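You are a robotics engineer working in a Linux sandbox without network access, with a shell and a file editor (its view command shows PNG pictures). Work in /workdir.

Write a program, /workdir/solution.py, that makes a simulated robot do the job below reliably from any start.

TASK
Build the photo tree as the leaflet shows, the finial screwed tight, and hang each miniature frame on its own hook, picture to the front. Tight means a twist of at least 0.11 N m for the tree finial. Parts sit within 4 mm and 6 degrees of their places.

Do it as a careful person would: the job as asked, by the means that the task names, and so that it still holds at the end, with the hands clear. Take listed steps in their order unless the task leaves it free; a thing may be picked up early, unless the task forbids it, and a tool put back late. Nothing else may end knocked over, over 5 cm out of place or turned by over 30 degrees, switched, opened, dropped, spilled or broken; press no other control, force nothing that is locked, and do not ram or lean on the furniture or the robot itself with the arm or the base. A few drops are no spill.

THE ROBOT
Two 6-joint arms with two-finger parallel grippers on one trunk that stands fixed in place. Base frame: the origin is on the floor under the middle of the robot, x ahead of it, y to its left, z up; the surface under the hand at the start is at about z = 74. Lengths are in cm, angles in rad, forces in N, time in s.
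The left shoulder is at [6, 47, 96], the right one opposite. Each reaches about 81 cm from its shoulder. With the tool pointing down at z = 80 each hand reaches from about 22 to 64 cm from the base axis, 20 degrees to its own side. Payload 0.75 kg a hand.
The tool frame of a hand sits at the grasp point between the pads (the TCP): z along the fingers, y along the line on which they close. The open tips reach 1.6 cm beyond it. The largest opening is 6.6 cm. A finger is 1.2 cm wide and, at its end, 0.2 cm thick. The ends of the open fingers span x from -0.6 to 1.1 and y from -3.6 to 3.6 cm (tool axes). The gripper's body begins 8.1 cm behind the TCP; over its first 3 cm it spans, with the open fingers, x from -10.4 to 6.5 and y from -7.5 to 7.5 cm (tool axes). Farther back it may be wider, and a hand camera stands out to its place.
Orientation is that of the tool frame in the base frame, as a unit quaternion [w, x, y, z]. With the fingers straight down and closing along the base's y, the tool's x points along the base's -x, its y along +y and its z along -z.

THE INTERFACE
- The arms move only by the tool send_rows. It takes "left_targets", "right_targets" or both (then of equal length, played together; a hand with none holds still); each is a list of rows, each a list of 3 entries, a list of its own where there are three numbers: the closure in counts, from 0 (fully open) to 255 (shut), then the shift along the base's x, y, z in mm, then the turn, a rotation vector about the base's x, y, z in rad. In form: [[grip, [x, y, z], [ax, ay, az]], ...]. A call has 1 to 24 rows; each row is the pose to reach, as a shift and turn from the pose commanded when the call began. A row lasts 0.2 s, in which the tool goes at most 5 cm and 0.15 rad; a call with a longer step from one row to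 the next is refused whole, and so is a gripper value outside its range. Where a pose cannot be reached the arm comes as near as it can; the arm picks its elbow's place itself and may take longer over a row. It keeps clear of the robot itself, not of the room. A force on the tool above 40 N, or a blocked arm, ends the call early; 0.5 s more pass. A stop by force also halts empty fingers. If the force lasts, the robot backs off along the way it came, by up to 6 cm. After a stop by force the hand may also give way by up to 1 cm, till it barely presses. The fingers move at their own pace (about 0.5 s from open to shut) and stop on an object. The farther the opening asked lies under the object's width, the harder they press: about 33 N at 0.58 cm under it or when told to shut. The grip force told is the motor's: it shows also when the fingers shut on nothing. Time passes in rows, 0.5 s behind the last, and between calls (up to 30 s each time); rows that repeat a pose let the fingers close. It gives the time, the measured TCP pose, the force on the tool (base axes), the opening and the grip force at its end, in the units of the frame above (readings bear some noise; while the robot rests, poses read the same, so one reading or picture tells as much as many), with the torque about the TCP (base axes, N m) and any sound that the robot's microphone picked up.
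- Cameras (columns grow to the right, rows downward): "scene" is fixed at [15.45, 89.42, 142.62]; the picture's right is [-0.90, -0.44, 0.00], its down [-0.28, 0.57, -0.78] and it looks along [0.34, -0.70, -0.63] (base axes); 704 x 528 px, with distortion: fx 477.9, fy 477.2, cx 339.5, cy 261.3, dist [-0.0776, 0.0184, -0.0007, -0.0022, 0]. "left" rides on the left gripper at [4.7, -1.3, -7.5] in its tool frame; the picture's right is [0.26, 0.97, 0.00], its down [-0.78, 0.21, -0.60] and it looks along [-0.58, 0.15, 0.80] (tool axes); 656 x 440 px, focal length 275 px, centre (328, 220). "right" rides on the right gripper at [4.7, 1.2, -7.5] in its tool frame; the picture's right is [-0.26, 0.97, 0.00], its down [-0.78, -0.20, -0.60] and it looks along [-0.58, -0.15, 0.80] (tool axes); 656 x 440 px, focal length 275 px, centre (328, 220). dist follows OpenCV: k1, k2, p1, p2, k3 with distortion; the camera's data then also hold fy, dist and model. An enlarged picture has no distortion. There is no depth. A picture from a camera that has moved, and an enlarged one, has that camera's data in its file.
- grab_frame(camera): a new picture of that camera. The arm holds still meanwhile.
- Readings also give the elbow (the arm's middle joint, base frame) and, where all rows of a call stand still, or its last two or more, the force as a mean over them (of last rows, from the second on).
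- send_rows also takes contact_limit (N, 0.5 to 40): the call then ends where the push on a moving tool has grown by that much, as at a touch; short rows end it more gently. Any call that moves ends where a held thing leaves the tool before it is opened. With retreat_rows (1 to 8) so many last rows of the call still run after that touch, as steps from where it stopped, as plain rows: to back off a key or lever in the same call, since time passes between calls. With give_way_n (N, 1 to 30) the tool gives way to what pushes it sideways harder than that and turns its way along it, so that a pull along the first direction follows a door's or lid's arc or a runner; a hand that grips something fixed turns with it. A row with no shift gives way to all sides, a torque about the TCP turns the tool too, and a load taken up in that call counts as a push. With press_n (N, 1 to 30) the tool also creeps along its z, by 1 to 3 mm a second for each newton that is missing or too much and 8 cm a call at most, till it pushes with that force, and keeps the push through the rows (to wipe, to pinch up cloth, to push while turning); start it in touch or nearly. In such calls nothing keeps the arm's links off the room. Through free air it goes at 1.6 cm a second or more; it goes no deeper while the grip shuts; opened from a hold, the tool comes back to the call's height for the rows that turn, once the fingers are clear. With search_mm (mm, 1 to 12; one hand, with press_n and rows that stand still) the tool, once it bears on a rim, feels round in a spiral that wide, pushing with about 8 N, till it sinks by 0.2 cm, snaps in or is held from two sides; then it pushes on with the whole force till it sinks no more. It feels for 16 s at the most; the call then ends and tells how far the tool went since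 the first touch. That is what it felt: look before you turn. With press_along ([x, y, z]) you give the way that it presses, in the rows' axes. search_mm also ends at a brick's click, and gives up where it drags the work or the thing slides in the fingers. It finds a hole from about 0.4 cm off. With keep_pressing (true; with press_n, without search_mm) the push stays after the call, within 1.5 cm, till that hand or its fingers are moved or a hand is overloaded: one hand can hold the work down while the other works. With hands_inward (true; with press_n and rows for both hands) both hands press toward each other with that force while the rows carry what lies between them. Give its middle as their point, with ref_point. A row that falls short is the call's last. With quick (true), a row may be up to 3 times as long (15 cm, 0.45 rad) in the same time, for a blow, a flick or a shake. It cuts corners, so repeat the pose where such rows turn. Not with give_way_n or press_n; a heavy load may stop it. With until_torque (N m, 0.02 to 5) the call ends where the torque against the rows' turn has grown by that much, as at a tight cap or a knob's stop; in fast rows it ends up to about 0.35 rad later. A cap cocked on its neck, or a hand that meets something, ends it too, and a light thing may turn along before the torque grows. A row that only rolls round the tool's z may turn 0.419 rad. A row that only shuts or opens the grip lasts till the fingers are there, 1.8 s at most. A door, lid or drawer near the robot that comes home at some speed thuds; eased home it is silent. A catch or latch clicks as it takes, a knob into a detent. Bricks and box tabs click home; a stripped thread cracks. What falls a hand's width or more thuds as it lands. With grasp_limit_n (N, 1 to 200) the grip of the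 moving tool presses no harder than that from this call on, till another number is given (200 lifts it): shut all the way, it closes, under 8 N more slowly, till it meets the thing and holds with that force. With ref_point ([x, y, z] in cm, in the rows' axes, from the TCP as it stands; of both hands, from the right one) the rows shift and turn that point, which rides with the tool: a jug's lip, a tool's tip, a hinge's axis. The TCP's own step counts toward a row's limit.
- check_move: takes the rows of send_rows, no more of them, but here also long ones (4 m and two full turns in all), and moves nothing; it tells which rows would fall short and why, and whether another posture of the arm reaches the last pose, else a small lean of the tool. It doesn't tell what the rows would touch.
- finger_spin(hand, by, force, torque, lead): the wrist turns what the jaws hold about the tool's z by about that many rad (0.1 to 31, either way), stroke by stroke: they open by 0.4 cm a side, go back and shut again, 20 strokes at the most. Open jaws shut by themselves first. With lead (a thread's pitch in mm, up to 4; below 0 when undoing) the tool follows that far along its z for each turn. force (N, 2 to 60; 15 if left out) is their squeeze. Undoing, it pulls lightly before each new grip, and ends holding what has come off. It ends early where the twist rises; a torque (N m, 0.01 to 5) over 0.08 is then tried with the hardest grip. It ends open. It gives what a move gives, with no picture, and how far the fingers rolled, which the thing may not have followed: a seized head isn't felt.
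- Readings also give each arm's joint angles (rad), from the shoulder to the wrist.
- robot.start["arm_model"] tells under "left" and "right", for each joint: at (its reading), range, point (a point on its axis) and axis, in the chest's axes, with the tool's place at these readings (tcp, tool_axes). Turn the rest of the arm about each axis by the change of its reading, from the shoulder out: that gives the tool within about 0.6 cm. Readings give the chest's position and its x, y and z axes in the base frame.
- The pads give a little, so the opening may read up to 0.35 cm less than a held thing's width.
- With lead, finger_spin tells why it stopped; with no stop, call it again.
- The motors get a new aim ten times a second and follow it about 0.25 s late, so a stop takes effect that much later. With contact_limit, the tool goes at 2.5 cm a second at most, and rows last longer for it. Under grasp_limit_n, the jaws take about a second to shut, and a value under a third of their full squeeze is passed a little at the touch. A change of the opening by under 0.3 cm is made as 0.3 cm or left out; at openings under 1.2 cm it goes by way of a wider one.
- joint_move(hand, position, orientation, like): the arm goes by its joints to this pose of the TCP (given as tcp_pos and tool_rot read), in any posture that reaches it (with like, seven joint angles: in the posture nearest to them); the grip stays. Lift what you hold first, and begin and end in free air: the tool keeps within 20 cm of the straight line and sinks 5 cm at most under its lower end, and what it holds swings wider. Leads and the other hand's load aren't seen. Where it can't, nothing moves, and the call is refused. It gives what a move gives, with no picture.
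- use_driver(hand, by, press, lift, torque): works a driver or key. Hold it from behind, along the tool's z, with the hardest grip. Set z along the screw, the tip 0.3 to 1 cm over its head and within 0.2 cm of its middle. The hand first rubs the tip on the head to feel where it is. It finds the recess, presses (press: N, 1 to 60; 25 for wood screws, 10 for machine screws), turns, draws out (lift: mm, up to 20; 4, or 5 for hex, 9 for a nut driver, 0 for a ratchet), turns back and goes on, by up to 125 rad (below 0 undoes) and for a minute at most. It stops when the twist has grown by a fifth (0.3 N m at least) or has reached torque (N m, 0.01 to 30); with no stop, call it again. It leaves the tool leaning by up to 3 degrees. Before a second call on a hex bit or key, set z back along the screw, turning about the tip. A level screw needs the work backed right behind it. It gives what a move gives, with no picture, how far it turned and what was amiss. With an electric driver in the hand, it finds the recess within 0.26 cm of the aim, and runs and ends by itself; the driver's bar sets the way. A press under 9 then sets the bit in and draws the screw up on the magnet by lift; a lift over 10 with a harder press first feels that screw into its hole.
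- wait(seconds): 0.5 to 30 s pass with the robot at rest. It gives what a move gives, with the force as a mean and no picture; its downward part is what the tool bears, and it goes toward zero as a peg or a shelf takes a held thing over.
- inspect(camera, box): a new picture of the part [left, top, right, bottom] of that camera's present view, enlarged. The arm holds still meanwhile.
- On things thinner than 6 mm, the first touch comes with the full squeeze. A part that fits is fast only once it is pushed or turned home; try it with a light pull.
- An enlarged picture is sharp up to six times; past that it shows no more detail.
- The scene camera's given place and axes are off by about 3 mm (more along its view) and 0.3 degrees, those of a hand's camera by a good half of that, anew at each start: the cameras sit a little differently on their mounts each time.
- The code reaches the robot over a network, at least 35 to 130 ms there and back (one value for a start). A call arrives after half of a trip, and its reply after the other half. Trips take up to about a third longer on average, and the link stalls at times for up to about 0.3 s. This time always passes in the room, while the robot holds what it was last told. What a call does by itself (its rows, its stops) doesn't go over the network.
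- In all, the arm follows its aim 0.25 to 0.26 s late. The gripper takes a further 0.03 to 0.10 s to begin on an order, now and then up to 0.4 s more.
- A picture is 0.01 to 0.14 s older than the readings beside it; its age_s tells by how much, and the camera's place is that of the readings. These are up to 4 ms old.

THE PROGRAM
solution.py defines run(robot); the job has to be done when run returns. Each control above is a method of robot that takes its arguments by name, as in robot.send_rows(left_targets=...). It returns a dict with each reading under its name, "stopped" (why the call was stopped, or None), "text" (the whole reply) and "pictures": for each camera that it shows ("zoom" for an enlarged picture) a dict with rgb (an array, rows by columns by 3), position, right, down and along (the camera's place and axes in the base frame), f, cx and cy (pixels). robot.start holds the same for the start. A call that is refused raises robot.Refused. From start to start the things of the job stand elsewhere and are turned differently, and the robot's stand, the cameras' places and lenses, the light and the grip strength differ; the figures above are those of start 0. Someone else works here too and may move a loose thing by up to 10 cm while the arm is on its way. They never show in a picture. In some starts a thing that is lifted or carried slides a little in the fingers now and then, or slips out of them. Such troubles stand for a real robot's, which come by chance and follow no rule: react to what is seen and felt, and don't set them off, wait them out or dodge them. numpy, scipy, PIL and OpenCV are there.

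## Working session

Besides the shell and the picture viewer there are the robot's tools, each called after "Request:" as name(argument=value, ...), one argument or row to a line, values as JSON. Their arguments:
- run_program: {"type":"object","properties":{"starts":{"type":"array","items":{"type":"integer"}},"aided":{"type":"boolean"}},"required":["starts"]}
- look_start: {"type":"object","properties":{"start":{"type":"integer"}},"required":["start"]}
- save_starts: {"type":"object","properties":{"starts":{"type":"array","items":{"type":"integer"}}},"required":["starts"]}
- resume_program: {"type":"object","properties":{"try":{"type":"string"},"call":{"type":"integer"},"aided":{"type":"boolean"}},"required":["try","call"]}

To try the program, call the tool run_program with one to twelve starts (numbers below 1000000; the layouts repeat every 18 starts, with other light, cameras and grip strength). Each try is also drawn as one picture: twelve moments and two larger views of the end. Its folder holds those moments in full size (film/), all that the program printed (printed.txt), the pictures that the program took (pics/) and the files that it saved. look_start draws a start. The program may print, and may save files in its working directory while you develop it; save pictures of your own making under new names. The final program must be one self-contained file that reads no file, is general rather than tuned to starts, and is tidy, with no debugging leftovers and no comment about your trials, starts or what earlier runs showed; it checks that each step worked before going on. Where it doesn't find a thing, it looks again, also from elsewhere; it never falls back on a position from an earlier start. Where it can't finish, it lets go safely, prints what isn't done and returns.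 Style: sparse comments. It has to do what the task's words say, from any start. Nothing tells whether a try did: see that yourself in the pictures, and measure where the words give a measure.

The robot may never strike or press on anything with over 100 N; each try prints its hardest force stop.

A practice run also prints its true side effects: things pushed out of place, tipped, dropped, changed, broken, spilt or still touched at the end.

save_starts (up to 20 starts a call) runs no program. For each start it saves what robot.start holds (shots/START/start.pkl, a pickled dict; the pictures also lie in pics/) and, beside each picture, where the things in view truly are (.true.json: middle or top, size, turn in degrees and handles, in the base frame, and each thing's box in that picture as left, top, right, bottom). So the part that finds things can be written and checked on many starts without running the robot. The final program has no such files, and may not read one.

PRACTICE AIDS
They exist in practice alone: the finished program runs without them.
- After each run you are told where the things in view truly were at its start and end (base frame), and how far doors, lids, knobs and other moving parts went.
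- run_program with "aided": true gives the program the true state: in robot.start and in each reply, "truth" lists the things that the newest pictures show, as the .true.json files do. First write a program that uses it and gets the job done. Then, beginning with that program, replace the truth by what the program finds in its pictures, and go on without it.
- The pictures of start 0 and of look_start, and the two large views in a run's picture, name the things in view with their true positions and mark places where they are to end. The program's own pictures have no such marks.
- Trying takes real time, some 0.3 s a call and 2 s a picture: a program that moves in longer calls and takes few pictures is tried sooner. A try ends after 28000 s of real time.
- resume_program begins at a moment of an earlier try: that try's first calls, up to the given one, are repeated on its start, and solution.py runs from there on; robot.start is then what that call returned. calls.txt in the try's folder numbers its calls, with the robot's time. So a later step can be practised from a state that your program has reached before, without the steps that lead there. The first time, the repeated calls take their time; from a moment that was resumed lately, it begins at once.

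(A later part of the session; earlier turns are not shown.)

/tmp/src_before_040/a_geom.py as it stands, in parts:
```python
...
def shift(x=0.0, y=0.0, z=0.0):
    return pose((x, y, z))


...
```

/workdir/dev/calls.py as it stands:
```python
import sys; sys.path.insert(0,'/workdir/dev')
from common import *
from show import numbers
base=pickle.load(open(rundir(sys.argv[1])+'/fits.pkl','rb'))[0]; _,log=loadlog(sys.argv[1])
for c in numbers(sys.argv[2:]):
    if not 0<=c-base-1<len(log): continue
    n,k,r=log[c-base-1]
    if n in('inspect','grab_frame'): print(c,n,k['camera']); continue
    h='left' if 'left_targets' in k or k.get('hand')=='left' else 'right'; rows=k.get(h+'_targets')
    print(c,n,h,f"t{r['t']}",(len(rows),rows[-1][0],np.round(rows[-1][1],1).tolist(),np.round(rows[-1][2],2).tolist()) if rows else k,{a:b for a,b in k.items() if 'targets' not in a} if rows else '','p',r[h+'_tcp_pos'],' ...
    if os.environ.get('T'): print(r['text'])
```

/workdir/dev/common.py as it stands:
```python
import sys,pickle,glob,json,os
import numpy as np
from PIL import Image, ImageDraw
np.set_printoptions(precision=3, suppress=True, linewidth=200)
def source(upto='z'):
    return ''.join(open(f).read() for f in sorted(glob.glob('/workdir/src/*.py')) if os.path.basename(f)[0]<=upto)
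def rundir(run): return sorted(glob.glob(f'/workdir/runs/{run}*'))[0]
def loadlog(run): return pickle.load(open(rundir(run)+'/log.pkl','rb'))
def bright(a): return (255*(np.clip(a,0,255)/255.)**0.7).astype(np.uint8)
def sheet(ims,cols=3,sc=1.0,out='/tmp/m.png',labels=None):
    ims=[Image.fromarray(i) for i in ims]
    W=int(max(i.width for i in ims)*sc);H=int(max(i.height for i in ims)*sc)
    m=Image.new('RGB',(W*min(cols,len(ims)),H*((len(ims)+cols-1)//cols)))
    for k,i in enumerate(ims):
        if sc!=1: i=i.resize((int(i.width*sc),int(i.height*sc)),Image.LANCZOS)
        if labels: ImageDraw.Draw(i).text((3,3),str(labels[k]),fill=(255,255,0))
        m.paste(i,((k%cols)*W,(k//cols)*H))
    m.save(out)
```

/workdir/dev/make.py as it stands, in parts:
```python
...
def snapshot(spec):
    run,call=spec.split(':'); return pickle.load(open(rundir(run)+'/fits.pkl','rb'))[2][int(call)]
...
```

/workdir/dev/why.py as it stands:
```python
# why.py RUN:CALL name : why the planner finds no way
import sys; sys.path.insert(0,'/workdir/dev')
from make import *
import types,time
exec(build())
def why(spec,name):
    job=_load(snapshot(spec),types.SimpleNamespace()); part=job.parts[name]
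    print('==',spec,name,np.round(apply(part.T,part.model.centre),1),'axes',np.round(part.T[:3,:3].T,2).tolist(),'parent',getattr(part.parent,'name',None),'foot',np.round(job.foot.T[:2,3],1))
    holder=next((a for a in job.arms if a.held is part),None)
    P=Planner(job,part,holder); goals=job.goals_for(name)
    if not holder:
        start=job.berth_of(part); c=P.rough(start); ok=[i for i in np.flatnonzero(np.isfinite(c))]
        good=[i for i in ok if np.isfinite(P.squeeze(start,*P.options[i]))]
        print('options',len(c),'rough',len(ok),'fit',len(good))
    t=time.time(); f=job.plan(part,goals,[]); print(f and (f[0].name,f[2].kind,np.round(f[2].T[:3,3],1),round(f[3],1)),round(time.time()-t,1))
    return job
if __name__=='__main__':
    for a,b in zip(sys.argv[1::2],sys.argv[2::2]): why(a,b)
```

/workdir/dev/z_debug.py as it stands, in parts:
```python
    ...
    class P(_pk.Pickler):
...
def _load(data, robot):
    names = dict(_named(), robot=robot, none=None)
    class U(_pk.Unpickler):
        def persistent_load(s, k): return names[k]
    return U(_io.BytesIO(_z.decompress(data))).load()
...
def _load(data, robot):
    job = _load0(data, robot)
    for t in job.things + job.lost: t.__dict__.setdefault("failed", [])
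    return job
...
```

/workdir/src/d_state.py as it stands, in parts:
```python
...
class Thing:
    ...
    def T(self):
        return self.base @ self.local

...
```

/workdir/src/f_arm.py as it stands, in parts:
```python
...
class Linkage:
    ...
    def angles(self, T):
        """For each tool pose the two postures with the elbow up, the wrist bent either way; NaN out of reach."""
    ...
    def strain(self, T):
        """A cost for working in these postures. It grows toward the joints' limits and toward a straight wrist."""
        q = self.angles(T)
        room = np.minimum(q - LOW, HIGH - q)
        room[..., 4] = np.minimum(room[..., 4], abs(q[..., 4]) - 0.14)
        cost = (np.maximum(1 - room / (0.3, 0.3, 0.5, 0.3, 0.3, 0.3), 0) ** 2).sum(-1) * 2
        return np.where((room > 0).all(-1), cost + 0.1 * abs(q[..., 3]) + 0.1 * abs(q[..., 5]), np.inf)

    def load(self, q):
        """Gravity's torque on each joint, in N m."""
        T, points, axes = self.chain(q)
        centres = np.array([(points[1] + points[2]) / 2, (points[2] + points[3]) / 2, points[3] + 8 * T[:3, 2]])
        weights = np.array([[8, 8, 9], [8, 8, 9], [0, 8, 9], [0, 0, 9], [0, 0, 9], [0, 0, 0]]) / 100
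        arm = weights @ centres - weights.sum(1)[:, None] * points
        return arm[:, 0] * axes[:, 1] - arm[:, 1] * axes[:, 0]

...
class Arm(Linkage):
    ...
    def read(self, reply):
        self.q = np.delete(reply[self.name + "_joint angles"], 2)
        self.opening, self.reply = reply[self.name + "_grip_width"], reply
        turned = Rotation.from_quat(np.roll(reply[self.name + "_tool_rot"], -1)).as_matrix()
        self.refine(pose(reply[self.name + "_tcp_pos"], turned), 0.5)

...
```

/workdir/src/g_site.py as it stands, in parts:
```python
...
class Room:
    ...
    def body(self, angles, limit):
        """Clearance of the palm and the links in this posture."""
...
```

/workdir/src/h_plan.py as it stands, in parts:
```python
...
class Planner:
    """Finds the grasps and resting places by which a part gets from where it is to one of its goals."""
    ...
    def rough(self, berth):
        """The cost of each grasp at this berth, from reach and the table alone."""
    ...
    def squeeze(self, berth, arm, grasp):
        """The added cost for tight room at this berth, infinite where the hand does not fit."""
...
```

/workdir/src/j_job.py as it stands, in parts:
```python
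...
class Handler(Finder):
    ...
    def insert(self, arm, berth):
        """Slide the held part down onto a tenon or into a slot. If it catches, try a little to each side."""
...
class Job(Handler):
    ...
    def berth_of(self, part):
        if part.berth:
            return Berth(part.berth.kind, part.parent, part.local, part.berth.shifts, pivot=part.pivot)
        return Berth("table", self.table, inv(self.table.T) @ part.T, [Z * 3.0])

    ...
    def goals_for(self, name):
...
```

View /workdir/runs/043_start52/film.png

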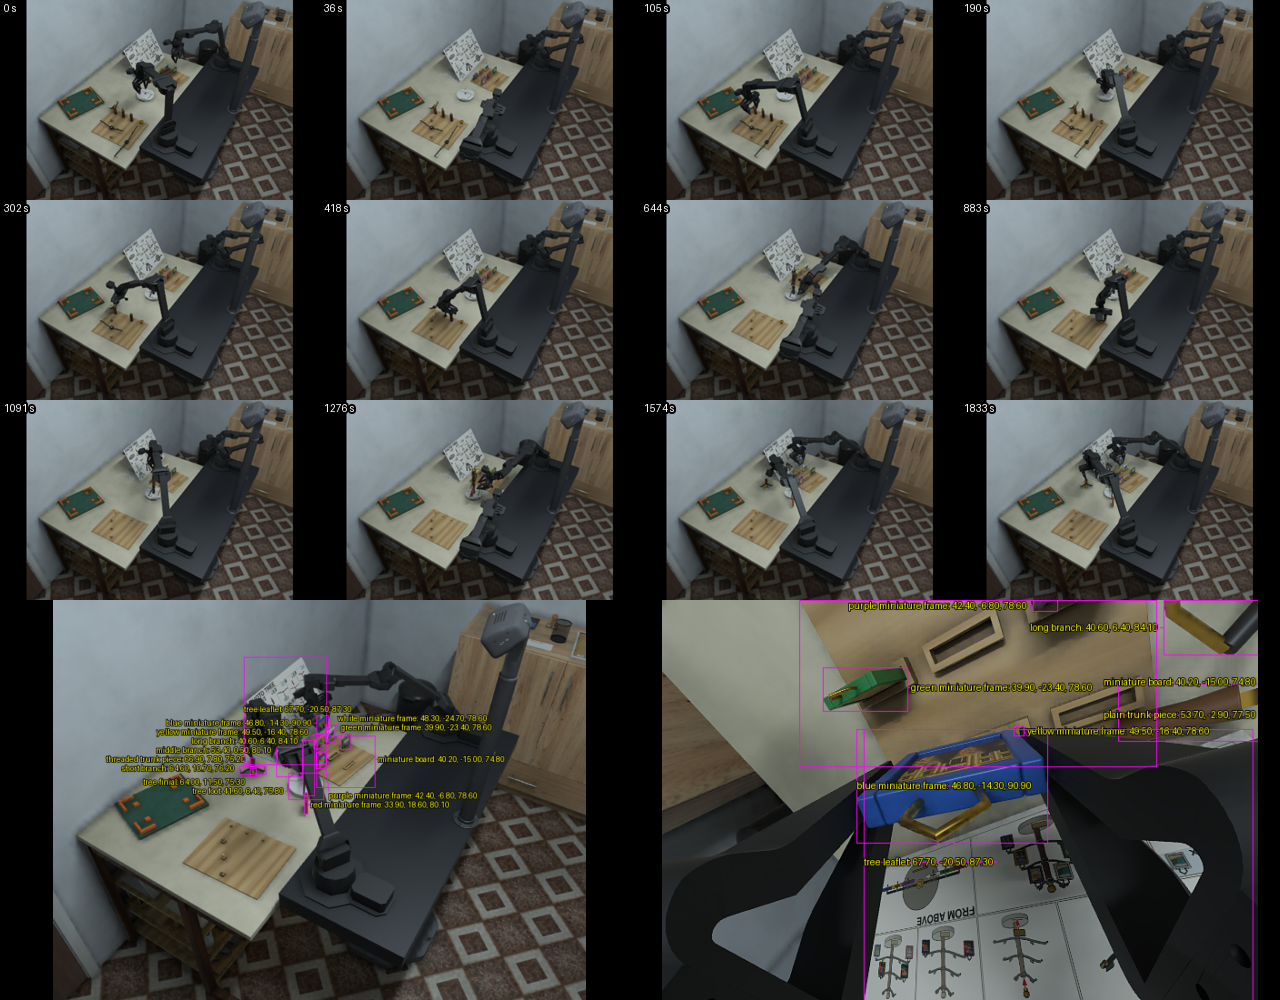

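```bash
cd /workdir && awk -F'[][]' '($2>=420 && $2<=620)' runs/043_start52/notes.txt | grep -v "  down" | cut -c1-170 | head -70; echo ...; awk -F'[][]' '($2>=860 && $2<=1060)' runs/043_start52/notes.txt | grep -v "  down" | cut -c1-170
```

```text
[420] left plate 0.73 [ 0.   0.7 -0.3  1.8 -0.1 -0.2]
[420] plan plate right goal [ 1.    0.    0.    0.    0.41 -0.91] 11.3
[425] confirm plate 0.85 [0.  1.9 0.7]
[429] confirm plate 0.87 [0.1 0.1 0.1]
[431] gripped plate 5.89 6.0 [ 0.1  0.1  0.3  0.   0.1 -0.1]
[435] in hand plate 0.60 [-0.7 -1.  -1.4  0.8 -2.2  0. ]
[435] SNAP plate in hand
[435] plan plate right goal [ 1.   -0.01  0.01  0.02  0.44 -0.9 ] 5.5
[440] measure 0.84 0.47 [-2.5 -1.7 35.8 -0.1 -0.1 -0.1] slid [ 1.8 -0.5 -3.9 -0.5 -0.2 -0.1] doubt 0.094
[444] measure 0.89 0.58 [-3.5  0.6 18.2  0.4  6.2  0.1] slid [ 0.5 -0.1 -0.9 -0.1 -0.   0. ] doubt 0.097
[452] ready [-1.3  0.6  9.6  0.3  0.3 -0.3]
[457] DISTRUST right 0.5 0.51
[458] measure 0.43 0.54 [-1.5 -1.7  6.2 -0.4  5.1  1.5] slid [-1.1  0.  -3.8 -0.  -1.4  0. ] doubt 0.119
[460] DISTRUST right 0.54 0.55
[461] measure 0.45 0.60 [-1.2 -2.4  5.6 -0.3  4.8  1.1] slid [-0.7  0.2  0.2 -0.4  0.2  0.3] doubt 0.065
[464] measure 0.72 0.59 [-0.9 -2.6  5.4 -0.3  4.5  0.7] slid [ 0.3  0.1  0.2 -0.3  0.2  0.4] doubt 0.062
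[467] measure 0.84 0.55 [-0.8 -2.8  5.8 -0.7  4.2  0.5] slid [ 0.2  0.1 -0.3 -0.2 -0.3  0.1] doubt 0.062
[470] measure 0.70 0.48 [-0.6 -4.3  5.1 -0.8  4.3  1.1] slid [ 0.6 -0.1  0.6  0.6  0.3  0. ] doubt 0.138
[472] DISTRUST right 0.6 0.61
[473] measure 0.69 0.47 [-0.5 -4.6  4.5  0.1  4.3  1.9] slid [ 0.3 -0.1  0.7  0.5  1.1 -0.1] doubt 0.189
[476] measure 0.76 0.47 [-0.5 -4.1  4.9  1.1  4.7  2.2] slid [ 0.7 -0.1 -0.1  0.5  1.1 -0. ] doubt 0.210
[479] measure 0.81 0.40 [ 1.  -3.4  3.4  2.1  4.2  2.3] slid [-0.1  0.   2.  -0.   1.2 -0.3] doubt 0.189
[485] measure 0.86 0.36 [-4.1 -4.   4.8 -1.5  5.9  0.1] slid [-0.9  0.1  0.8 -0.1 -1.1 -0.2] doubt 0.109
[488] ready [ 0.6  0.1  7.9 -0.1  0.1  0.1]
[493] measure 0.85 0.74 [-4.5  0.5  7.1 -0.5  5.5 -0. ] slid [-0.8  0.1  0.6 -0.3 -0.9 -0.2] doubt 0.111
[496] measure 0.90 0.77 [-4.5  0.6  8.3 -0.8  5.6  0.2] slid [ 0.6  0.  -1.1 -0.1 -0.  -0. ] doubt 0.061
[499] measure 0.89 0.63 [-4.2  0.3  8.1 -1.   5.2  0.3] slid [-0.1  0.   0.1 -0.1 -0.  -0.1] doubt 0.061
[502] measure 0.87 0.65 [-1.1 -1.   7.9 -1.5  4.5  0.6] slid [ 0.1  0.  -0.2 -0.2 -0.  -0.1] doubt 0.065
[505] measure 0.87 0.66 [-1.  -1.1  6.5 -1.5  4.5  0.6] slid [-0.5  0.   1.  -0.1  0.  -0. ] doubt 0.070
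[508] measure 0.86 0.63 [-0.3 -1.3  6.2 -1.6  4.2  0.7] slid [-0.1  0.   0.1 -0.1 -0.  -0. ] doubt 0.073
[515] measure 0.85 0.77 [-2.4  0.9 -0.5  1.   0.6  0.4] slid [-2.  -0.   4.5  0.1  0.8 -0. ] doubt 0.148
[519] DISTRUST right 0.32 0.0
[520] WEAK [('plate', array([0.49, 0.41, 0.23]))]
[522] tree [-31.74   1.8 ] [ 0.33  1.39 -0.07] [0.2  0.47 0.58]
[524] tree [-31.74   1.8 ] [ 0.32  1.44 -0.04] [0.2  0.47 0.59]
[526] tree [-31.74   1.8 ] [ 0.32  1.42 -0.03] [0.23 0.47 0.58]
[528] DISTRUST right 0.34 0.25
[529] WEAK [('plate', array([0.48, 0.43, 0.26]))]
[531] tree [-31.74   1.79] [ 0.36  1.45 -0.04] [0.22 0.48 0.59]
[533] tree [-31.74   1.78] [ 0.35  1.47 -0.01] [0.2  0.5  0.58]
[535] tree [-31.74   1.78] [0.34 1.46 0.  ] [0.22 0.48 0.56]
[537] DISTRUST right 0.35 0.35
[538] WEAK [('plate', array([0.49, 0.45, 0.27]))]
[538] TROUBLE Missing(<<run_path>.Thing object at 0x7f247420ac50>) plate watch:1805 < leave:1930 < set_down:2038 < mount:2362 < work:2420
[538] SNAP trouble
[542] tree [-31.73   1.83] [0.31 1.4  1.37] [0.56 0.64 0.76]
[543] review {}
[544] review {}
[544] RELOCATE plate
[545] candidate plate [36.3  5.7 76. ] 0.90 scene
[546] rests ['31:0.56', '88:0.89', '89:0.89', '0:0.48b', '0:0.48b'] 1
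[546] pinned plate [35.   5.1 75.9] 110 91 [0.91]
[546] face plate [ 0.73 -0.68  0.11] [0.22 0.01]
[546] SNAP plate
[546] TROUBLE Trouble('no way to handle the plate')  bring:2071 < mount:2362 < work:2420 < build:2445
[546] SNAP trouble
[547] tree [-31.73   2.01] [-0.03  1.07 -0.4 ] [0.57 0.77 0.78]
[548] review {}
[549] review {}
[549] SNAP plate
[549] TROUBLE Trouble('no way to handle the plate')  bring:2071 < mount:2362 < work:2420 < build:2445
[549] SNAP trouble
[550] tree [-31.72   2.08] [-0.16  0.96 -0.52] [0.6  0.75 0.76]
[551] review {}
[552] review {}
[552] SNAP plate
[552] TROUBLE Trouble('no way to handle the plate')  bring:2071 < mount:2362 < work:2420 < build:2445
[552] SNAP trouble
[553] tree [-31.72   2.15] [-0.29  0.82 -0.65] [0.6  0.76 0.77]
[554] review {}
...
[860] measure 0.55 0.67 [ 1.8  0.5 10.   0.6 -0.3 -0.7] slid [-0.3 -0.1  0.4  0.1 -0.6 -0.1] doubt 0.032
[866] measure 0.67 0.65 [-0.2 -0.8  0.3 -0.6  0.  -0.3] slid [ 0.3 -0.  -0.4  0.1  0.4  0.1] doubt 0.030
[870] tree [-1.31 -0.3 ] [ 0.49  0.55 -1.6 ] [0.25 0.62 0.63]
[872] tree [-1.68 -0.31] [ 0.14 -0.03 -2.09] [0.59 0.61 0.65]
[873] DISTRUST right 0.52 0.73
[875] left red 0.36 [ 1.1 -0.  -0.   0.1 -0.8  0.1]
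[875] plan red left goal [-1.    0.    0.    0.    0.81 -0.59] 0.9
[884] confirm red 0.70 [ 0.7  1.7 -1.1]
[888] confirm red 0.67 [-0.  0. -0.]
[890] gripped red 5.09 5.2 [ 0.7  0.5  0.8 -0.1 -0.1  0.3]
[893] tree [-1.29 -0.2 ] [-0.75 -1.06 -2.9 ] [0.73 0.75 0.78]
[895] measure 0.60 0.71 [-3.4  0.2  3.8  1.   0.1 -0.5] slid [-0.5 -0.   0.9 -0.  -1.1  0. ] doubt 0.029
[898] tree [-0.36 -0.09] [-0.77 -1.22 -3.12] [0.68 0.78 0.8 ]
[900] measure 0.68 0.68 [-6.3 -2.4  6.7 -0.9 -0.1  0. ] slid [ 0.3 -0.  -0.5  0.   0.7 -0. ] doubt 0.031
[903] tree [-0.31 -0.08] [-0.79 -1.3  -3.14] [0.71 0.78 0.79]
[905] measure 0.68 0.71 [-0.5 -0.7  9.5 -0.4  0.1  0.2] slid [ 0.  -0.   0.   0.1 -0.1  0. ] doubt 0.029
[909] in hand red 0.67 [-0.   0.  -0.1 -0.2  0.4 -0.1]
[909] SNAP red in hand
[909] plan red left goal [-1.   -0.   -0.   -0.    0.81 -0.58] 0.4
[913] measure 0.69 0.81 [ -0.  -33.5  10.6   0.3   0.2   0.1] slid [ 0.1  0.   0.1  0.  -0.1  0. ] doubt 0.033
[916] measure 0.61 0.82 [  0.7 -24.4  11.1   0.9  -0.1  -0.2] slid [-0.2  0.   0.6 -0.  -0.9  0. ] doubt 0.033
[919] measure 0.61 0.83 [-0.8 -0.4 11.   0.1 -0.   0.1] slid [-0.  -0.  -0.  -0.  -0.1 -0. ] doubt 0.028
[923] measure 0.59 0.80 [-0.  -0.2  0.1 -0.2 -0.1  0.1] slid [ 0.1  0.  -0.   0.   0.2  0. ] doubt 0.028
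[927] tree [-1.58 -0.26] [-0.31 -1.05 -3.03] [0.45 0.68 0.69]
[930] left red 0.63 [-0.9  1.1 -2.4  0.2  0.4  0.3]
[930] SNAP blue
[930] plan blue right ('peg', array([ 39.6, -15.9,  74.6])) [ 1.  0.  0.  0.  0. -1.] 8.0
[939] confirm blue 0.69 [ 0.1  0.2 -0.2]
[943] confirm blue 0.70 [ 0.1  0.1 -0. ]
[947] gripped blue 5.09 5.2 [ 0.4  0.4  0.4  0.1 -0.1  0.1]
[950] in hand blue 0.67 [-1.  -1.8 -1.  -0.   0.3 -0.3]
[950] SNAP blue in hand
[950] plan blue right ('peg', array([ 39.6, -15.9,  74.6])) [ 1.    0.   -0.01 -0.01 -0.   -1.  ] 6.6
[953] DISTRUST right 0.57 0.56
[954] measure 0.56 0.58 [-3.6  0.9 32.7 -0.2  0.7 -0. ] slid [ 0.2 -0.  -0.4  0.1 -0.1  0.1] doubt 0.020
[958] measure 0.68 0.57 [-1.   0.9 17.   0.3  6.1  0.3] slid [-0.2 -0.   0.7  0.1 -0.   0. ] doubt 0.023
[959] ready [-0.3 -0.4  7.6 -0.1  0.1 -0.2]
[964] measure 0.60 0.63 [-3.  -0.   7.1 -1.4  6.2  0.1] slid [-1.  -0.1 -0.8  0.  -1.5 -0. ] doubt 0.026
[967] measure 0.58 0.65 [-3.  -0.   7.1 -1.5  6.3  0.1] slid [ 0.  -0.1 -0.1  0.   0.  -0. ] doubt 0.026
[970] measure 0.59 0.65 [-2.9 -0.1  7.  -1.5  6.2  0.1] slid [-0.  -0.  -0.1  0.  -0.  -0. ] doubt 0.025
[973] measure 0.59 0.65 [-2.  -0.2  6.8 -1.6  6.3  0.2] slid [-0.  -0.1  0.1  0.1  0.1  0.1] doubt 0.025
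[975] DISTRUST right 0.57 0.69
[976] WEAK [('blue', array([0.78, 0.23]))]
[978] DISTRUST right 0.58 0.71
[979] WEAK [('blue', array([0.82, 0.71, 0.34]))]
[982] WEAK [('blue', array([0.82, 0.68, 0.31]))]
[982] measure 0.31 0.51 [-0.  -0.4  3.8 -2.4  5.4  0.4] slid [ 0.1 -0.2 -0.1  0.3  0.3  0. ] doubt 0.025
[987] measure 0.37 0.50 [-1.5  4.3 -3.2  3.1  0.4 -0.4] slid [ 1.8  0.   2.5 -0.1  3.   0.1] doubt 0.038
[991] DISTRUST right 0.6 0.62
[992] left blue 0.35 [-0.6 -0.2 -0.2 -0.2 -0.4  0.3]
[992] plan blue right goal [-1.    0.    0.    0.    0.67 -0.74] 0.6
[999] confirm blue 0.62 [-0.4 -3.   0.2]
[1003] confirm blue 0.69 [ 0.1 -0.3 -0.1]
[1005] gripped blue 5.09 5.2 [-0.4  0.5  0.7  0.4 -0.2  0.1]
[1008] in hand blue 0.79 [-0.2  0.2 -0.   0.2 -0.3 -0. ]
[1008] SNAP blue in hand
[1008] plan blue right goal [-1.   -0.    0.01 -0.01  0.67 -0.74] 0.3
[1012] measure 0.66 0.75 [  0.8 -20.7  36.8   3.3  -0.    1. ] slid [-0.  -0.  -0.3 -0.  -0.1 -0.1] doubt 0.041
[1017] DISTRUST right 0.36 0.07
[1018] WEAK [('blue', array([0.33, 0.23]))]
[1019] DISTRUST right 0.32 0.45
[1020] DISTRUST right 0.47 0.46
[1021] WEAK [('blue', array([0.22, 0.49, 0.14]))]
[1022] DISTRUST right 0.34 0.33
[1023] DISTRUST right 0.27 0.07
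[1024] WEAK [('blue', array([0.37, 0.22, 0.16])), ('long', array([0.67, 0.32, 0.77]))]
[1024] TROUBLE Missing(<<run_path>.Thing object at 0x7f247422b5b0>) blue watch:1805 < measure:1949 < hang:2014 < set_down:2031 < mount:2362
[1024] SNAP trouble
[1025] tree [-1.65 -0.26] [-0.4  -1.01 -2.87] [0.71 0.75 0.76]
[1026] review {'blue': '0.33', 'purpl': '0.34', 'frame': '0.25'}
[1027] review {'blue': '0.19', 'yello': '0.42', 'purpl': '0.25', 'frame': '0.17'}
[1028] RELOCATE frame board
[1029] candidate frame board [ 39.6 -15.2  74. ] 0.67 scene
[1030] rests ['0:0.66', '0:0.65'] 1
[1030] pinned frame board [ 39.7 -15.3  74.8] -99 0 [0.74]
[1031] SNAP blue
[1031] plan blue right ('peg', array([ 40.7, -15.5,  74.6])) [-0.98  0.18 -0.02  0.05  0.2  -0.98] 5.8
[1036] DISTRUST right 0.45 0.52
[1037] DISTRUST right 0.29 0.28
[1038] WEAK [('blue', array([0.02, 0.01, 0.17]))]
[1039] DISTRUST right 0.56 0.56
[1040] DISTRUST right 0.42 0.43
[1041] WEAK [('blue', array([0.44, 0.22, 0.12]))]
[1044] WEAK [('blue', array([0.63, 0.56, 0.13]))]
[1044] measure 0.13 0.76 [-5.7 -2.9 17.4 12.3  2.7  0.4] slid [  5.5  11.4   8.2  -5.6 -11.8   1. ] doubt 0.081
[1046] DISTRUST right 0.52 0.57
[1047] WEAK [('blue', array([0.39, 0.11]))]
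[1048] DISTRUST right 0.54 0.54
[1049] DISTRUST right 0.53 0.53
[1050] WEAK [('blue', array([0.52, 0.39, 0.09]))]
[1051] DISTRUST right 0.57 0.53
[1053] WEAK [('blue', array([0.62, 0.5 , 0.09]))]
[1054] TROUBLE Missing(<<run_path>.Thing object at 0x7f247422b5b0>) blue watch:1805 < measure:1949 < insert:1987 < set_down:2031 < bring:2080
[1054] SNAP trouble
[1055] tree [-1.07  2.23] [5.58 2.5  0.88] [0.11 0.18 0.21]
[1056] tree [-1.76  2.41] [7.84 3.49 2.24] [0.21 0.21 0.22]
[1057] tree [-0.56 -1.21] [4.82 1.76 0.27] [0.14 0.14 0.14]
[1058] review {'blue': '0.26', 'lower': '0.23', 'upper': '0.26', 'threa': '0.42', 'long': '0.48', 'middl': '0.40', 'short': '0.30', 'finia': '0.29', 'foot': '0.16', 'plat
[1059] review {'blue': '0.18', 'lower': '0.18', 'upper': '0.20', 'threa': '0.38', 'long': '0.38', 'middl': '0.23', 'short': '0.19', 'finia': '0.13', 'foot': '0.16', 'plat
[1060] RELOCATE foot
```

```bash
cd /workdir && cat > /tmp/t2.py <<'E'
import sys; sys.path.insert(0,'/workdir/dev')
from why import *
for spec in ('043_start53:493','043_start52:338'):
    try: job=_load(snapshot(spec),types.SimpleNamespace())
    except KeyError: print(sorted(pickle.load(open(rundir(spec.split(':')[0])+'/fits.pkl','rb'))[2])); continue
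    part=job.parts['plate']; P=Planner(job,part); start=job.berth_of(part); goal=job.goals_for('plate')[0]
    cs,cg=P.rough(start),P.rough(goal)
    print(spec,part.T[:3,3],goal.T[:3,3])
    for i,(arm,g) in enumerate(P.options):
        if g.width>1 and arm.name=='right' and g.T[1,2]>0.2 and g.T[2,2]<-0.4:
            q=arm.angles(start.T@g.T); room=P.rooms[arm]
            print(np.round(g.T[:3,1:3].T.ravel(),2),'%.1f %.1f | %.1f %.1f'%(cs[i],P.squeeze(start,arm,g),cg[i],P.squeeze(goal,arm,g)),np.round(q[0],2),'body %.1f'%room.body(q[0],3), 'back', np.round(arm.strain(start.T@g.T@shift(z=-4.5)),1))
E
python3 - <<'E'
import re
s=open('/tmp/t2.py').read().replace('from why import *','exec(open("/workdir/dev/why.py").read().split("def why")[0])')
open('/tmp/t2.py','w').write(s)
E
python3 /tmp/t2.py
```

```text
043_start53:493 [ 31.23 -26.99  74.6 ] [32.15  5.02 75.2 ]
[-1.    0.    0.    0.    0.21 -0.98] 0.5 0.1 | 0.7 inf [ 0.76  0.28  2.33 -0.37  0.4   1.09] body 3.0 back [0.1 1.5]
[-1.    0.    0.    0.    0.31 -0.95] 0.7 0.0 | 0.5 inf [ 0.81  0.27  2.39 -0.72  0.35  1.48] body 3.0 back [0.2 0.4]
[-1.    0.    0.    0.    0.41 -0.91] 0.7 0.0 | 0.4 inf [ 0.87  0.27  2.44 -1.14  0.35  1.94] body 3.0 back [0.3 0.4]
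[-1.    0.    0.    0.    0.5  -0.87] 0.5 0.0 | 0.3 inf [ 0.93  0.29  2.49 -1.49  0.41  2.34] body 3.0 back [0.4 0.4]
[-1.    0.    0.    0.    0.59 -0.81] 0.4 1.3 | 0.3 inf [ 0.99  0.32  2.52 -1.71  0.52  2.62] body 2.6 back [0.5 0.4]
[-1.    0.    0.    0.    0.67 -0.74] 0.4 inf | 0.3 1.3 [ 1.06  0.37  2.55 -1.84  0.65  2.82] body 2.1 back [0.6 0.4]
[-1.    0.    0.    0.    0.74 -0.67] 0.5 inf | 0.4 inf [ 1.12  0.43  2.57 -1.9   0.78  2.96] body 1.2 back [1.4 0.4]
[-1.    0.    0.    0.    0.81 -0.59] 0.6 inf | 0.5 inf [ 1.18  0.51  2.57 -1.92  0.92  3.07] body 0.0 back [inf 0.4]
[-1.    0.    0.    0.    0.87 -0.5 ] 0.6 inf | 0.7 inf [ 1.23  0.6   2.56 -1.92  1.05 -3.12] body -1.1 back [inf 0.4]
[-1.    0.    0.    0.    0.91 -0.41] inf inf | 0.9 inf [ 1.28  0.69  2.54 -1.9   1.18 -3.05] body -2.4 back [inf 0.3]
[ 1.    0.    0.    0.    0.21 -0.98] 3.9 0.3 | 4.0 inf [ 0.77  0.27  2.35 -0.39  0.39 -2.02] body 1.3 back [0.2 1.3]
[ 1.    0.    0.    0.    0.31 -0.95] 4.0 2.1 | 3.8 inf [ 0.83  0.27  2.41 -0.75  0.34 -1.62] body 0.5 back [0.2 0.4]
[ 1.    0.    0.    0.    0.41 -0.91] 3.9 inf | 3.7 2.6 [ 0.89  0.27  2.46 -1.18  0.35 -1.14] body -0.2 back [0.2 0.4]
[ 1.    0.    0.    0.    0.5  -0.87] 3.7 inf | 3.6 inf [ 0.95  0.29  2.5  -1.52  0.42 -0.75] body -1.3 back [0.3 0.5]
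[ 1.    0.    0.    0.    0.59 -0.81] 3.7 inf | 3.5 inf [ 1.01  0.33  2.53 -1.73  0.53 -0.48] body -2.2 back [0.4 0.6]
[ 1.    0.    0.    0.    0.67 -0.74] 3.7 inf | 3.5 inf [ 1.07  0.39  2.56 -1.84  0.66 -0.29] body -3.2 back [0.4 0.6]
[ 1.    0.    0.    0.    0.74 -0.67] 0.8 inf | 0.6 inf [ 1.14  0.46  2.57 -1.9   0.79 -0.15] body -4.1 back [0.4 1.6]
[ 1.    0.    0.    0.    0.81 -0.59] inf inf | inf inf [ 1.19  0.53  2.57 -1.92  0.93 -0.04] body -4.7 back [0.4 inf]
[ 1.    0.    0.    0.    0.87 -0.5 ] inf inf | inf inf [ 1.24  0.62  2.56 -1.92  1.06  0.04] body -4.6 back [0.4 inf]
[ 1.    0.    0.    0.    0.91 -0.41] inf inf | inf inf [ 1.29  0.71  2.54 -1.9   1.19  0.11] body -4.4 back [0.3 inf]
043_start52:338 [ 30.6  -16.13  74.59] [35.52  6.06 75.19]
[-1.    0.    0.    0.    0.21 -0.98] 0.5 0.0 | 1.2 inf [ 0.99  0.45  2.01 -0.32  0.62  1.34] body 3.0 back [0.2 1.4]
[-1.    0.    0.    0.    0.31 -0.95] 0.5 0.0 | 0.7 inf [ 1.04  0.44  2.05 -0.53  0.59  1.57] body 3.0 back [0.2 0.5]
[-1.    0.    0.    0.    0.41 -0.91] 0.5 0.0 | 0.5 inf [ 1.09  0.44  2.08 -0.75  0.59  1.82] body 3.0 back [0.2 0.4]
[-1.    0.    0.    0.    0.5  -0.87] 0.4 0.2 | 0.3 inf [ 1.15  0.46  2.11 -0.95  0.62  2.05] body 2.6 back [0.3 0.3]
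[-1.    0.    0.    0.    0.59 -0.81] 0.4 1.9 | 0.3 inf [ 1.2   0.48  2.13 -1.12  0.68  2.25] body 2.0 back [0.3 0.3]
[-1.    0.    0.    0.    0.67 -0.74] 0.3 inf | 0.3 1.1 [ 1.25  0.52  2.14 -1.26  0.75  2.42] body 1.6 back [0.3 0.3]
[-1.    0.    0.    0.    0.74 -0.67] 0.4 inf | 0.4 0.5 [ 1.29  0.56  2.15 -1.36  0.85  2.56] body 0.9 back [0.4 0.3]
[-1.    0.    0.    0.    0.81 -0.59] 0.4 inf | 0.5 0.4 [ 1.34  0.61  2.14 -1.43  0.94  2.66] body -0.3 back [0.4 0.2]
[-1.    0.    0.    0.    0.87 -0.5 ] 0.5 inf | 0.6 2.2 [ 1.37  0.67  2.13 -1.48  1.05  2.75] body -1.5 back [0.5 0.2]
[-1.    0.    0.    0.    0.91 -0.41] inf inf | 0.8 inf [ 1.4   0.74  2.12 -1.51  1.15  2.82] body -2.7 back [0.8 0.2]
[ 1.    0.    0.    0.    0.21 -0.98] 3.8 1.6 | 4.4 inf [ 1.    0.44  2.02 -0.33  0.61 -1.78] body 0.7 back [0.2 1.4]
[ 1.    0.    0.    0.    0.31 -0.95] 3.7 inf | 4.0 inf [ 1.06  0.44  2.06 -0.54  0.58 -1.54] body -0.1 back [0.2 0.4]
[ 1.    0.    0.    0.    0.41 -0.91] 3.7 inf | 3.8 1.8 [ 1.11  0.45  2.09 -0.76  0.58 -1.3 ] body -0.8 back [0.2 0.4]
[ 1.    0.    0.    0.    0.5  -0.87] 3.6 inf | 3.7 0.5 [ 1.16  0.46  2.11 -0.96  0.62 -1.07] body -1.5 back [0.2 0.4]
[ 1.    0.    0.    0.    0.59 -0.81] 3.5 inf | 3.6 1.8 [ 1.21  0.49  2.13 -1.13  0.68 -0.86] body -2.5 back [0.2 0.4]
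[ 1.    0.    0.    0.    0.67 -0.74] 3.5 inf | 3.5 inf [ 1.26  0.53  2.14 -1.26  0.76 -0.7 ] body -3.5 back [0.2 0.4]
[ 1.    0.    0.    0.    0.74 -0.67] 0.5 inf | 0.6 inf [ 1.31  0.58  2.15 -1.36  0.85 -0.57] body -4.1 back [0.2 0.4]
[ 1.    0.    0.    0.    0.81 -0.59] inf inf | inf inf [ 1.35  0.63  2.14 -1.43  0.95 -0.46] body -5.5 back [0.2 0.4]
[ 1.    0.    0.    0.    0.87 -0.5 ] inf inf | inf inf [ 1.38  0.69  2.13 -1.48  1.05 -0.37] body -5.4 back [0.2 0.6]
[ 1.    0.    0.    0.    0.91 -0.41] inf inf | inf inf [ 1.41  0.75  2.11 -1.51  1.15 -0.31] body -5.2 back [0.2 1. ]
```

```bash
cd /workdir && for s in 43 66 57 46; do echo == $s; grep -E " plan " runs/043_start$s/notes.txt | awk 'NR%2==1' | cut -c1-130| sed 's/array//' | tail -n +7; done
```

```text
== 43
[337] plan plate right goal [-1.    0.    0.    0.    0.67 -0.74] 2.1
[387] plan finial left goal [-0.5   0.87  0.    0.18  0.1  -0.98] 1.0
[603] plan red right ('hook', ([37.3, -3.5, 85.1])) [-1.    0.    0.    0.    0.67 -0.74] 5.2
[638] plan red left goal [-1.    0.    0.    0.    0.67 -0.74] 0.8
[678] plan blue right goal [-1.    0.    0.    0.    0.59 -0.81] 3.1
[709] plan green right goal [-1.    0.    0.    0.    0.87 -0.5 ] 1.8
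[748] plan yellow right goal [-1.    0.    0.    0.    0.67 -0.74] 1.7
[778] plan white right goal [-1.    0.    0.    0.    0.87 -0.5 ] 2.3
[816] plan purple right goal [-1.    0.    0.    0.    0.91 -0.41] 2.4
== 66
[364] plan short left ('table', ([48.7, 56.9, 74. ])) [ 0.97 -0.    0.26  0.21  0.59 -0.78] 9.9
[392] plan short left goal [ 0.    1.    0.    0.17  0.   -0.98] 1.5
[435] plan plate right goal [-1.    0.    0.    0.    0.74 -0.67] 1.6
[488] plan finial left goal [ 0.    1.    0.    0.1  -0.   -0.99] 0.5
[732] plan red right ('hook', ([43. , -0.8, 85. ])) [-1.    0.    0.    0.    0.67 -0.74] 5.8
[766] plan red left goal [-1.    0.    0.    0.    0.74 -0.67] 1.4
[811] plan blue right goal [ 1.    0.    0.    0.    0.74 -0.67] 3.0
[851] plan green right goal [-1.    0.    0.    0.    0.91 -0.41] 2.9
[891] plan green left goal [-1.    0.    0.    0.    0.87 -0.5 ] 1.2
[944] plan yellow right goal [-1.    0.    0.    0.    0.67 -0.74] 1.3
[979] plan white right goal [-1.    0.    0.    0.    0.87 -0.5 ] 2.3
[1019] plan purple right goal [-1.    0.    0.    0.    0.87 -0.5 ] 2.4
== 57
[357] plan short left goal [-0.    1.   -0.    0.16 -0.   -0.99] 0.2
[405] plan plate right goal [-1.   -0.    0.01 -0.01  0.65 -0.76] 1.7
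[467] plan finial left goal [-0.49  0.87 -0.   -0.01 -0.   -1.  ] 0.2
[662] plan red right ('hook', ([37.6, -3.4, 85.1])) [-1.    0.    0.   -0.    0.67 -0.74] 4.9
[718] plan red left goal [-1.    0.   -0.    0.    0.81 -0.58] 1.2
[760] plan blue right goal [-1.   -0.01  0.01 -0.02  0.58 -0.81] 2.4
[797] plan green right goal [-1.    0.    0.   -0.    0.91 -0.41] 2.5
[834] plan yellow right goal [-1.   -0.    0.   -0.    0.58 -0.82] 1.6
[868] plan white right goal [-1.    0.02 -0.    0.02  0.87 -0.48] 1.6
[908] plan purple right ('peg', ([ 44.1, -26.3,  74.6])) [-1.  0. -0.  0. -0. -1.] 7.9
[1074] plan purple right ('peg', ([ 44.2, -26.4,  74.6])) [-0.95  0.18  0.26 -0.31 -0.36 -0.88] 7.9
[1100] plan purple right ('peg', ([ 44.2, -26.4,  74.6])) [-0.97  0.1   0.24 -0.26 -0.31 -0.92] 8.0
[1126] plan purple right ('peg', ([ 44.2, -26.4,  74.6])) [-0.97  0.1   0.23 -0.25 -0.3  -0.92] 7.9
[1179] plan purple right ('peg', ([ 44.2, -26.4,  74.6])) [-0.97 -0.07  0.24 -0.16 -0.54 -0.83] 7.9
== 46
[345] plan short left goal [ 0. -1.  0.  0.  0. -1.] 2.7
[384] plan plate right goal [-1.    0.    0.    0.    0.67 -0.74] 2.9
[434] plan finial left goal [ 0.87  0.5   0.    0.2  -0.35 -0.91] 2.1
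[635] plan red right ('hook', ([36.4, -3.6, 85. ])) [-1.    0.    0.    0.    0.67 -0.74] 5.2
[670] plan red left goal [-1.    0.    0.    0.    0.67 -0.74] 0.6
[711] plan blue right goal [ 1.    0.    0.    0.    0.74 -0.67] 3.3
[750] plan green right ('hook', ([36. , -3.5, 85.1])) [-1.    0.    0.    0.    0.67 -0.74] 5.3
[781] plan green left goal [-1.    0.    0.    0.    0.67 -0.74] 0.6
[821] plan yellow right goal [-1.    0.    0.    0.    0.67 -0.74] 2.0
[854] plan white right goal [-1.    0.    0.    0.    0.81 -0.59] 1.4
```

```bash
cd /workdir && awk -F'[][]' '($2>=835)' runs/043_start46/notes.txt | grep -v "  down" | cut -c1-170 | head -60
```

```text
[837] in hand yellow 0.80 [-1.2  0.5  0.1  0.1 -0.8  0. ]
[837] SNAP yellow in hand
[837] plan yellow right goal [-1.   -0.    0.01 -0.01  0.66 -0.75] 0.7
[841] measure 0.72 0.70 [ -1.6 -33.3  11.4  -0.1   1.   -1. ] slid [ 3.8  0.4  1.6 -0.4  1.5  0.3] doubt 0.123
[843] measure 0.82 0.87 [  0.3 -25.3  10.9   0.    0.3  -0.2] slid [-0.1  0.1 -0.  -0.2 -0.1  0. ] doubt 0.133
[845] measure 0.83 0.91 [ 0.2  0.4  9.8 -0.4 -0.   0.6] slid [ 0.2  0.1 -0.2 -0.2  0.3 -0.1] doubt 0.111
[848] measure 0.82 0.90 [-0.9  0.4  1.1  0.1  0.1  0.5] slid [-0.1  0.   0.1 -0.1 -0.1 -0. ] doubt 0.105
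[852] tree [-1.45 -1.13] [ 0.12 -1.71 -1.47] [0.76 0.76 0.77]
[854] left yellow 0.71 [-0.5  1.8  0.2  0.6  0.4 -0.4]
[854] SNAP white
[854] plan white right goal [-1.    0.    0.    0.    0.81 -0.59] 1.4
[859] confirm white 0.60 [ 0.  -0.2  0.1]
[862] confirm white 0.60 [ 0.1 -0.   0. ]
[864] gripped white 5.1 5.2 [ 0.8  0.2  0.8  0.1 -0.2 -0.2]
[868] in hand white 0.54 [-0.5  0.1 -0.1 -1.4  0.9 -0.9]
[868] SNAP white in hand
[868] plan white right goal [-1.    0.03  0.    0.03  0.82 -0.57] 1.0
[875] measure 0.64 0.76 [  3.2 -37.2  10.2  -0.7  -0.4   0.7] slid [-0.  -0.1 -0.1  0.1  0.4  0. ] doubt 0.041
[878] measure 0.57 0.74 [  0.6 -23.6   8.5   3.   -0.3   0.1] slid [-0.7 -0.1  2.   0.1 -3.1 -0.2] doubt 0.041
[881] measure 0.75 0.80 [-3.6 -7.8  8.6  0.3 -0.5  0.6] slid [-0.2 -0.1  0.3  0.  -0.3 -0.1] doubt 0.117
[886] measure 0.77 0.82 [ 0.7 -4.2  0.3 -1.  -1.1  0.5] slid [ 0.2 -0.1 -0.2 -0.1  0.5 -0.2] doubt 0.096
[890] measure 0.76 0.81 [-4.3 -1.8  9.   0.3  0.1  0.2] slid [-0.1 -0.1  0.1 -0.1 -0.3 -0.1] doubt 0.113
[892] TROUBLE Trouble('the white frame misses its hook')  hang:2019 < set_down:2031 < mount:2362 < work:2420 < build:2445
[892] SNAP trouble
[893] tree [-0.48 -2.13] [-0.27 -2.18 -1.7 ] [0.52 0.65 0.73]
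[894] review {'yello': '0.15'}
[895] review {'yello': '0.14', 'long': '0.42'}
[896] RELOCATE yellow
[897] candidate yellow [34.2 -3.2 85.2] 0.34 scene
[897] candidate yellow [32.7  1.3 91.9] 0.31 scene
[897] candidate yellow [0.  0.  0.3] 0.30 scene
[901] candidate yellow [ 45.5 -23.5  74.7] 0.35 left
[901] candidate yellow [2.  7.9 4.7] 0.35 left
[901] candidate yellow [ 45.4 -32.4  74.6] 0.30 left
[903] candidate yellow [ 44.9 -30.2  77. ] 0.49 left
[903] candidate yellow [ 44.8 -35.3  75.5] 0.48 left
[903] candidate yellow [ 45.  -31.8  76.7] 0.44 left
[905] candidate yellow [ 27.4 -23.6  76.2] 0.71 left
[905] candidate yellow [34.2 -3.2 85.4] 0.52 left
[905] candidate yellow [ 53.5 -32.9  74.4] 0.46 left
[909] candidate yellow [78.3 26.  76.7] 0.43 scene
[909] candidate yellow [76.2 24.7 77. ] 0.42 scene
[909] candidate yellow [79.5 26.6 75.7] 0.41 scene
[912] candidate yellow [31.6  4.7 74.8] 0.50 left
[912] candidate yellow [31.9  6.6 76.8] 0.49 left
[912] candidate yellow [31.6  2.7 78.1] 0.48 left
[914] candidate yellow [ 46.2 -24.1  74.6] 0.30 left
[914] candidate yellow [ 45.4 -32.4  74.6] 0.30 left
[914] candidate yellow [ 44.6 -40.7  74.6] 0.30 left
[916] candidate yellow [55.9 30.7 74.4] 0.34 left
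[916] candidate yellow [ 46.2 -24.1  74.6] 0.30 left
[916] candidate yellow [ 45.4 -32.4  74.6] 0.30 left
[918] candidate yellow [40.4 48.9 77.3] 0.35 left
[918] candidate yellow [ 46.2 -24.1  74.6] 0.30 left
[918] candidate yellow [ 45.4 -32.4  74.6] 0.30 left
[920] candidate yellow [81.  46.  75.2] 0.34 left
[920] candidate yellow [ 46.2 -24.1  74.6] 0.30 left
[920] candidate yellow [ 45.4 -32.4  74.6] 0.30 left
[922] candidate yellow [0.  0.  0.3] 0.30 left
[922] candidate yellow [0.  0.  0.8] 0.30 left
```

```bash
cd /workdir && python3 dev/calls.py 043_start46 875-892 | cut -c1-200; C=3 python3 dev/show.py 043_start46 877 878 880 881 885 886 889 890 893
```

```text
875 inspect scene
876 send_rows right t1281.9 (5, 255, [10.7, 3.9, 0.4], [0.01, -0.01, -0.02]) {} p [28.9, 12.25, 98.4] F [-3.3, -27.3, -3.0] M [0.15, 0.11, 0.17] w 5.1 32.7 
877 inspect right
878 inspect scene
879 send_rows right t1284.5 (6, 255, [25.9, 1.6, 0.7], [-0.01, 0.06, -0.01]) {} p [31.52, 12.64, 98.84] F [-2.1, -13.6, -0.3] M [0.19, -0.18, 0.26] w 5.1 32.8 
880 send_rows right t1286.1 (5, 255, [-2.5, -0.5, -2.2], [-0.01, -0.0, -0.0]) {} p [31.48, 12.5, 98.56] F [1.7, -1.2, 2.4] M [0.19, 0.09, 0.3] w 5.1 33.3 
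881 inspect right
882 send_rows right t1288.1 (5, 255, [10.7, -2.6, 3.6], [0.02, 0.01, -0.01]) {} p [32.27, 12.24, 98.33] F [-0.3, 7.7, 2.2] M [-0.24, -0.02, -0.33] w 5.1 33.5 
883 send_rows right t1289.7 (5, 255, [0.2, -1.3, 4.1], [0.0, -0.0, -0.0]) {} p [32.3, 12.14, 98.22] F [-1.7, -9.0, -2.0] M [0.25, 0.0, 0.29] w 5.1 32.8 
884 send_rows right t1291.5 (5, 255, [-2.3, 1.3, 5.4], [0.01, -0.0, 0.01]) {} p [32.36, 12.3, 99.06] F [-0.4, -3.5, -0.8] M [0.21, -0.21, 0.26] w 5.1 33.2 
885 send_rows right t1293.1 (5, 255, [-1.0, -1.8, 5.6], [0.01, -0.0, 0.0]) {} p [32.25, 12.0, 97.79] F [4.0, 23.8, -0.2] M [-0.18, 0.18, -0.33] w 5.1 32.9 
886 inspect right
887 send_rows right t1295.0 (5, 255, [5.8, -1.8, 10.1], [0.02, -0.02, -0.01]) {} p [32.49, 12.11, 98.51] F [-1.1, -0.5, -5.6] M [0.03, 0.14, 0.09] w 5.1 33.2 
888 send_rows right t1296.6 (5, 255, [0.3, -2.1, 2.7], [0.01, 0.0, -0.01]) {} p [32.55, 12.02, 99.21] F [0.3, 2.2, -4.8] M [0.23, -0.05, 0.29] w 5.1 33.1 
889 send_rows right t1298.2 (5, 255, [-0.3, 0.7, -4.1], [-0.01, 0.0, 0.01]) {} p [32.59, 11.92, 98.78] F [3.7, 25.3, -0.4] M [-0.18, 0.18, -0.33] w 5.1 33.0 
890 inspect right
891 send_rows right t1300.4 (6, 255, [1.1, 0.8, -14.9], [-0.03, 0.01, -0.01]) {} p [32.67, 11.89, 98.94] F [-0.7, -6.1, -2.5] M [0.17, -0.16, 0.25] w 5.1 32.8 
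892 send_rows right t1303.0 (10, 255, [-36.5, -4.2, 23.2], [0.03, -0.01, 0.01]) {} p [29.43, 11.57, 99.28] F [5.6, 32.3, -2.0] M [0.2, 0.09, 0.37] w 5.1 33.0 
```

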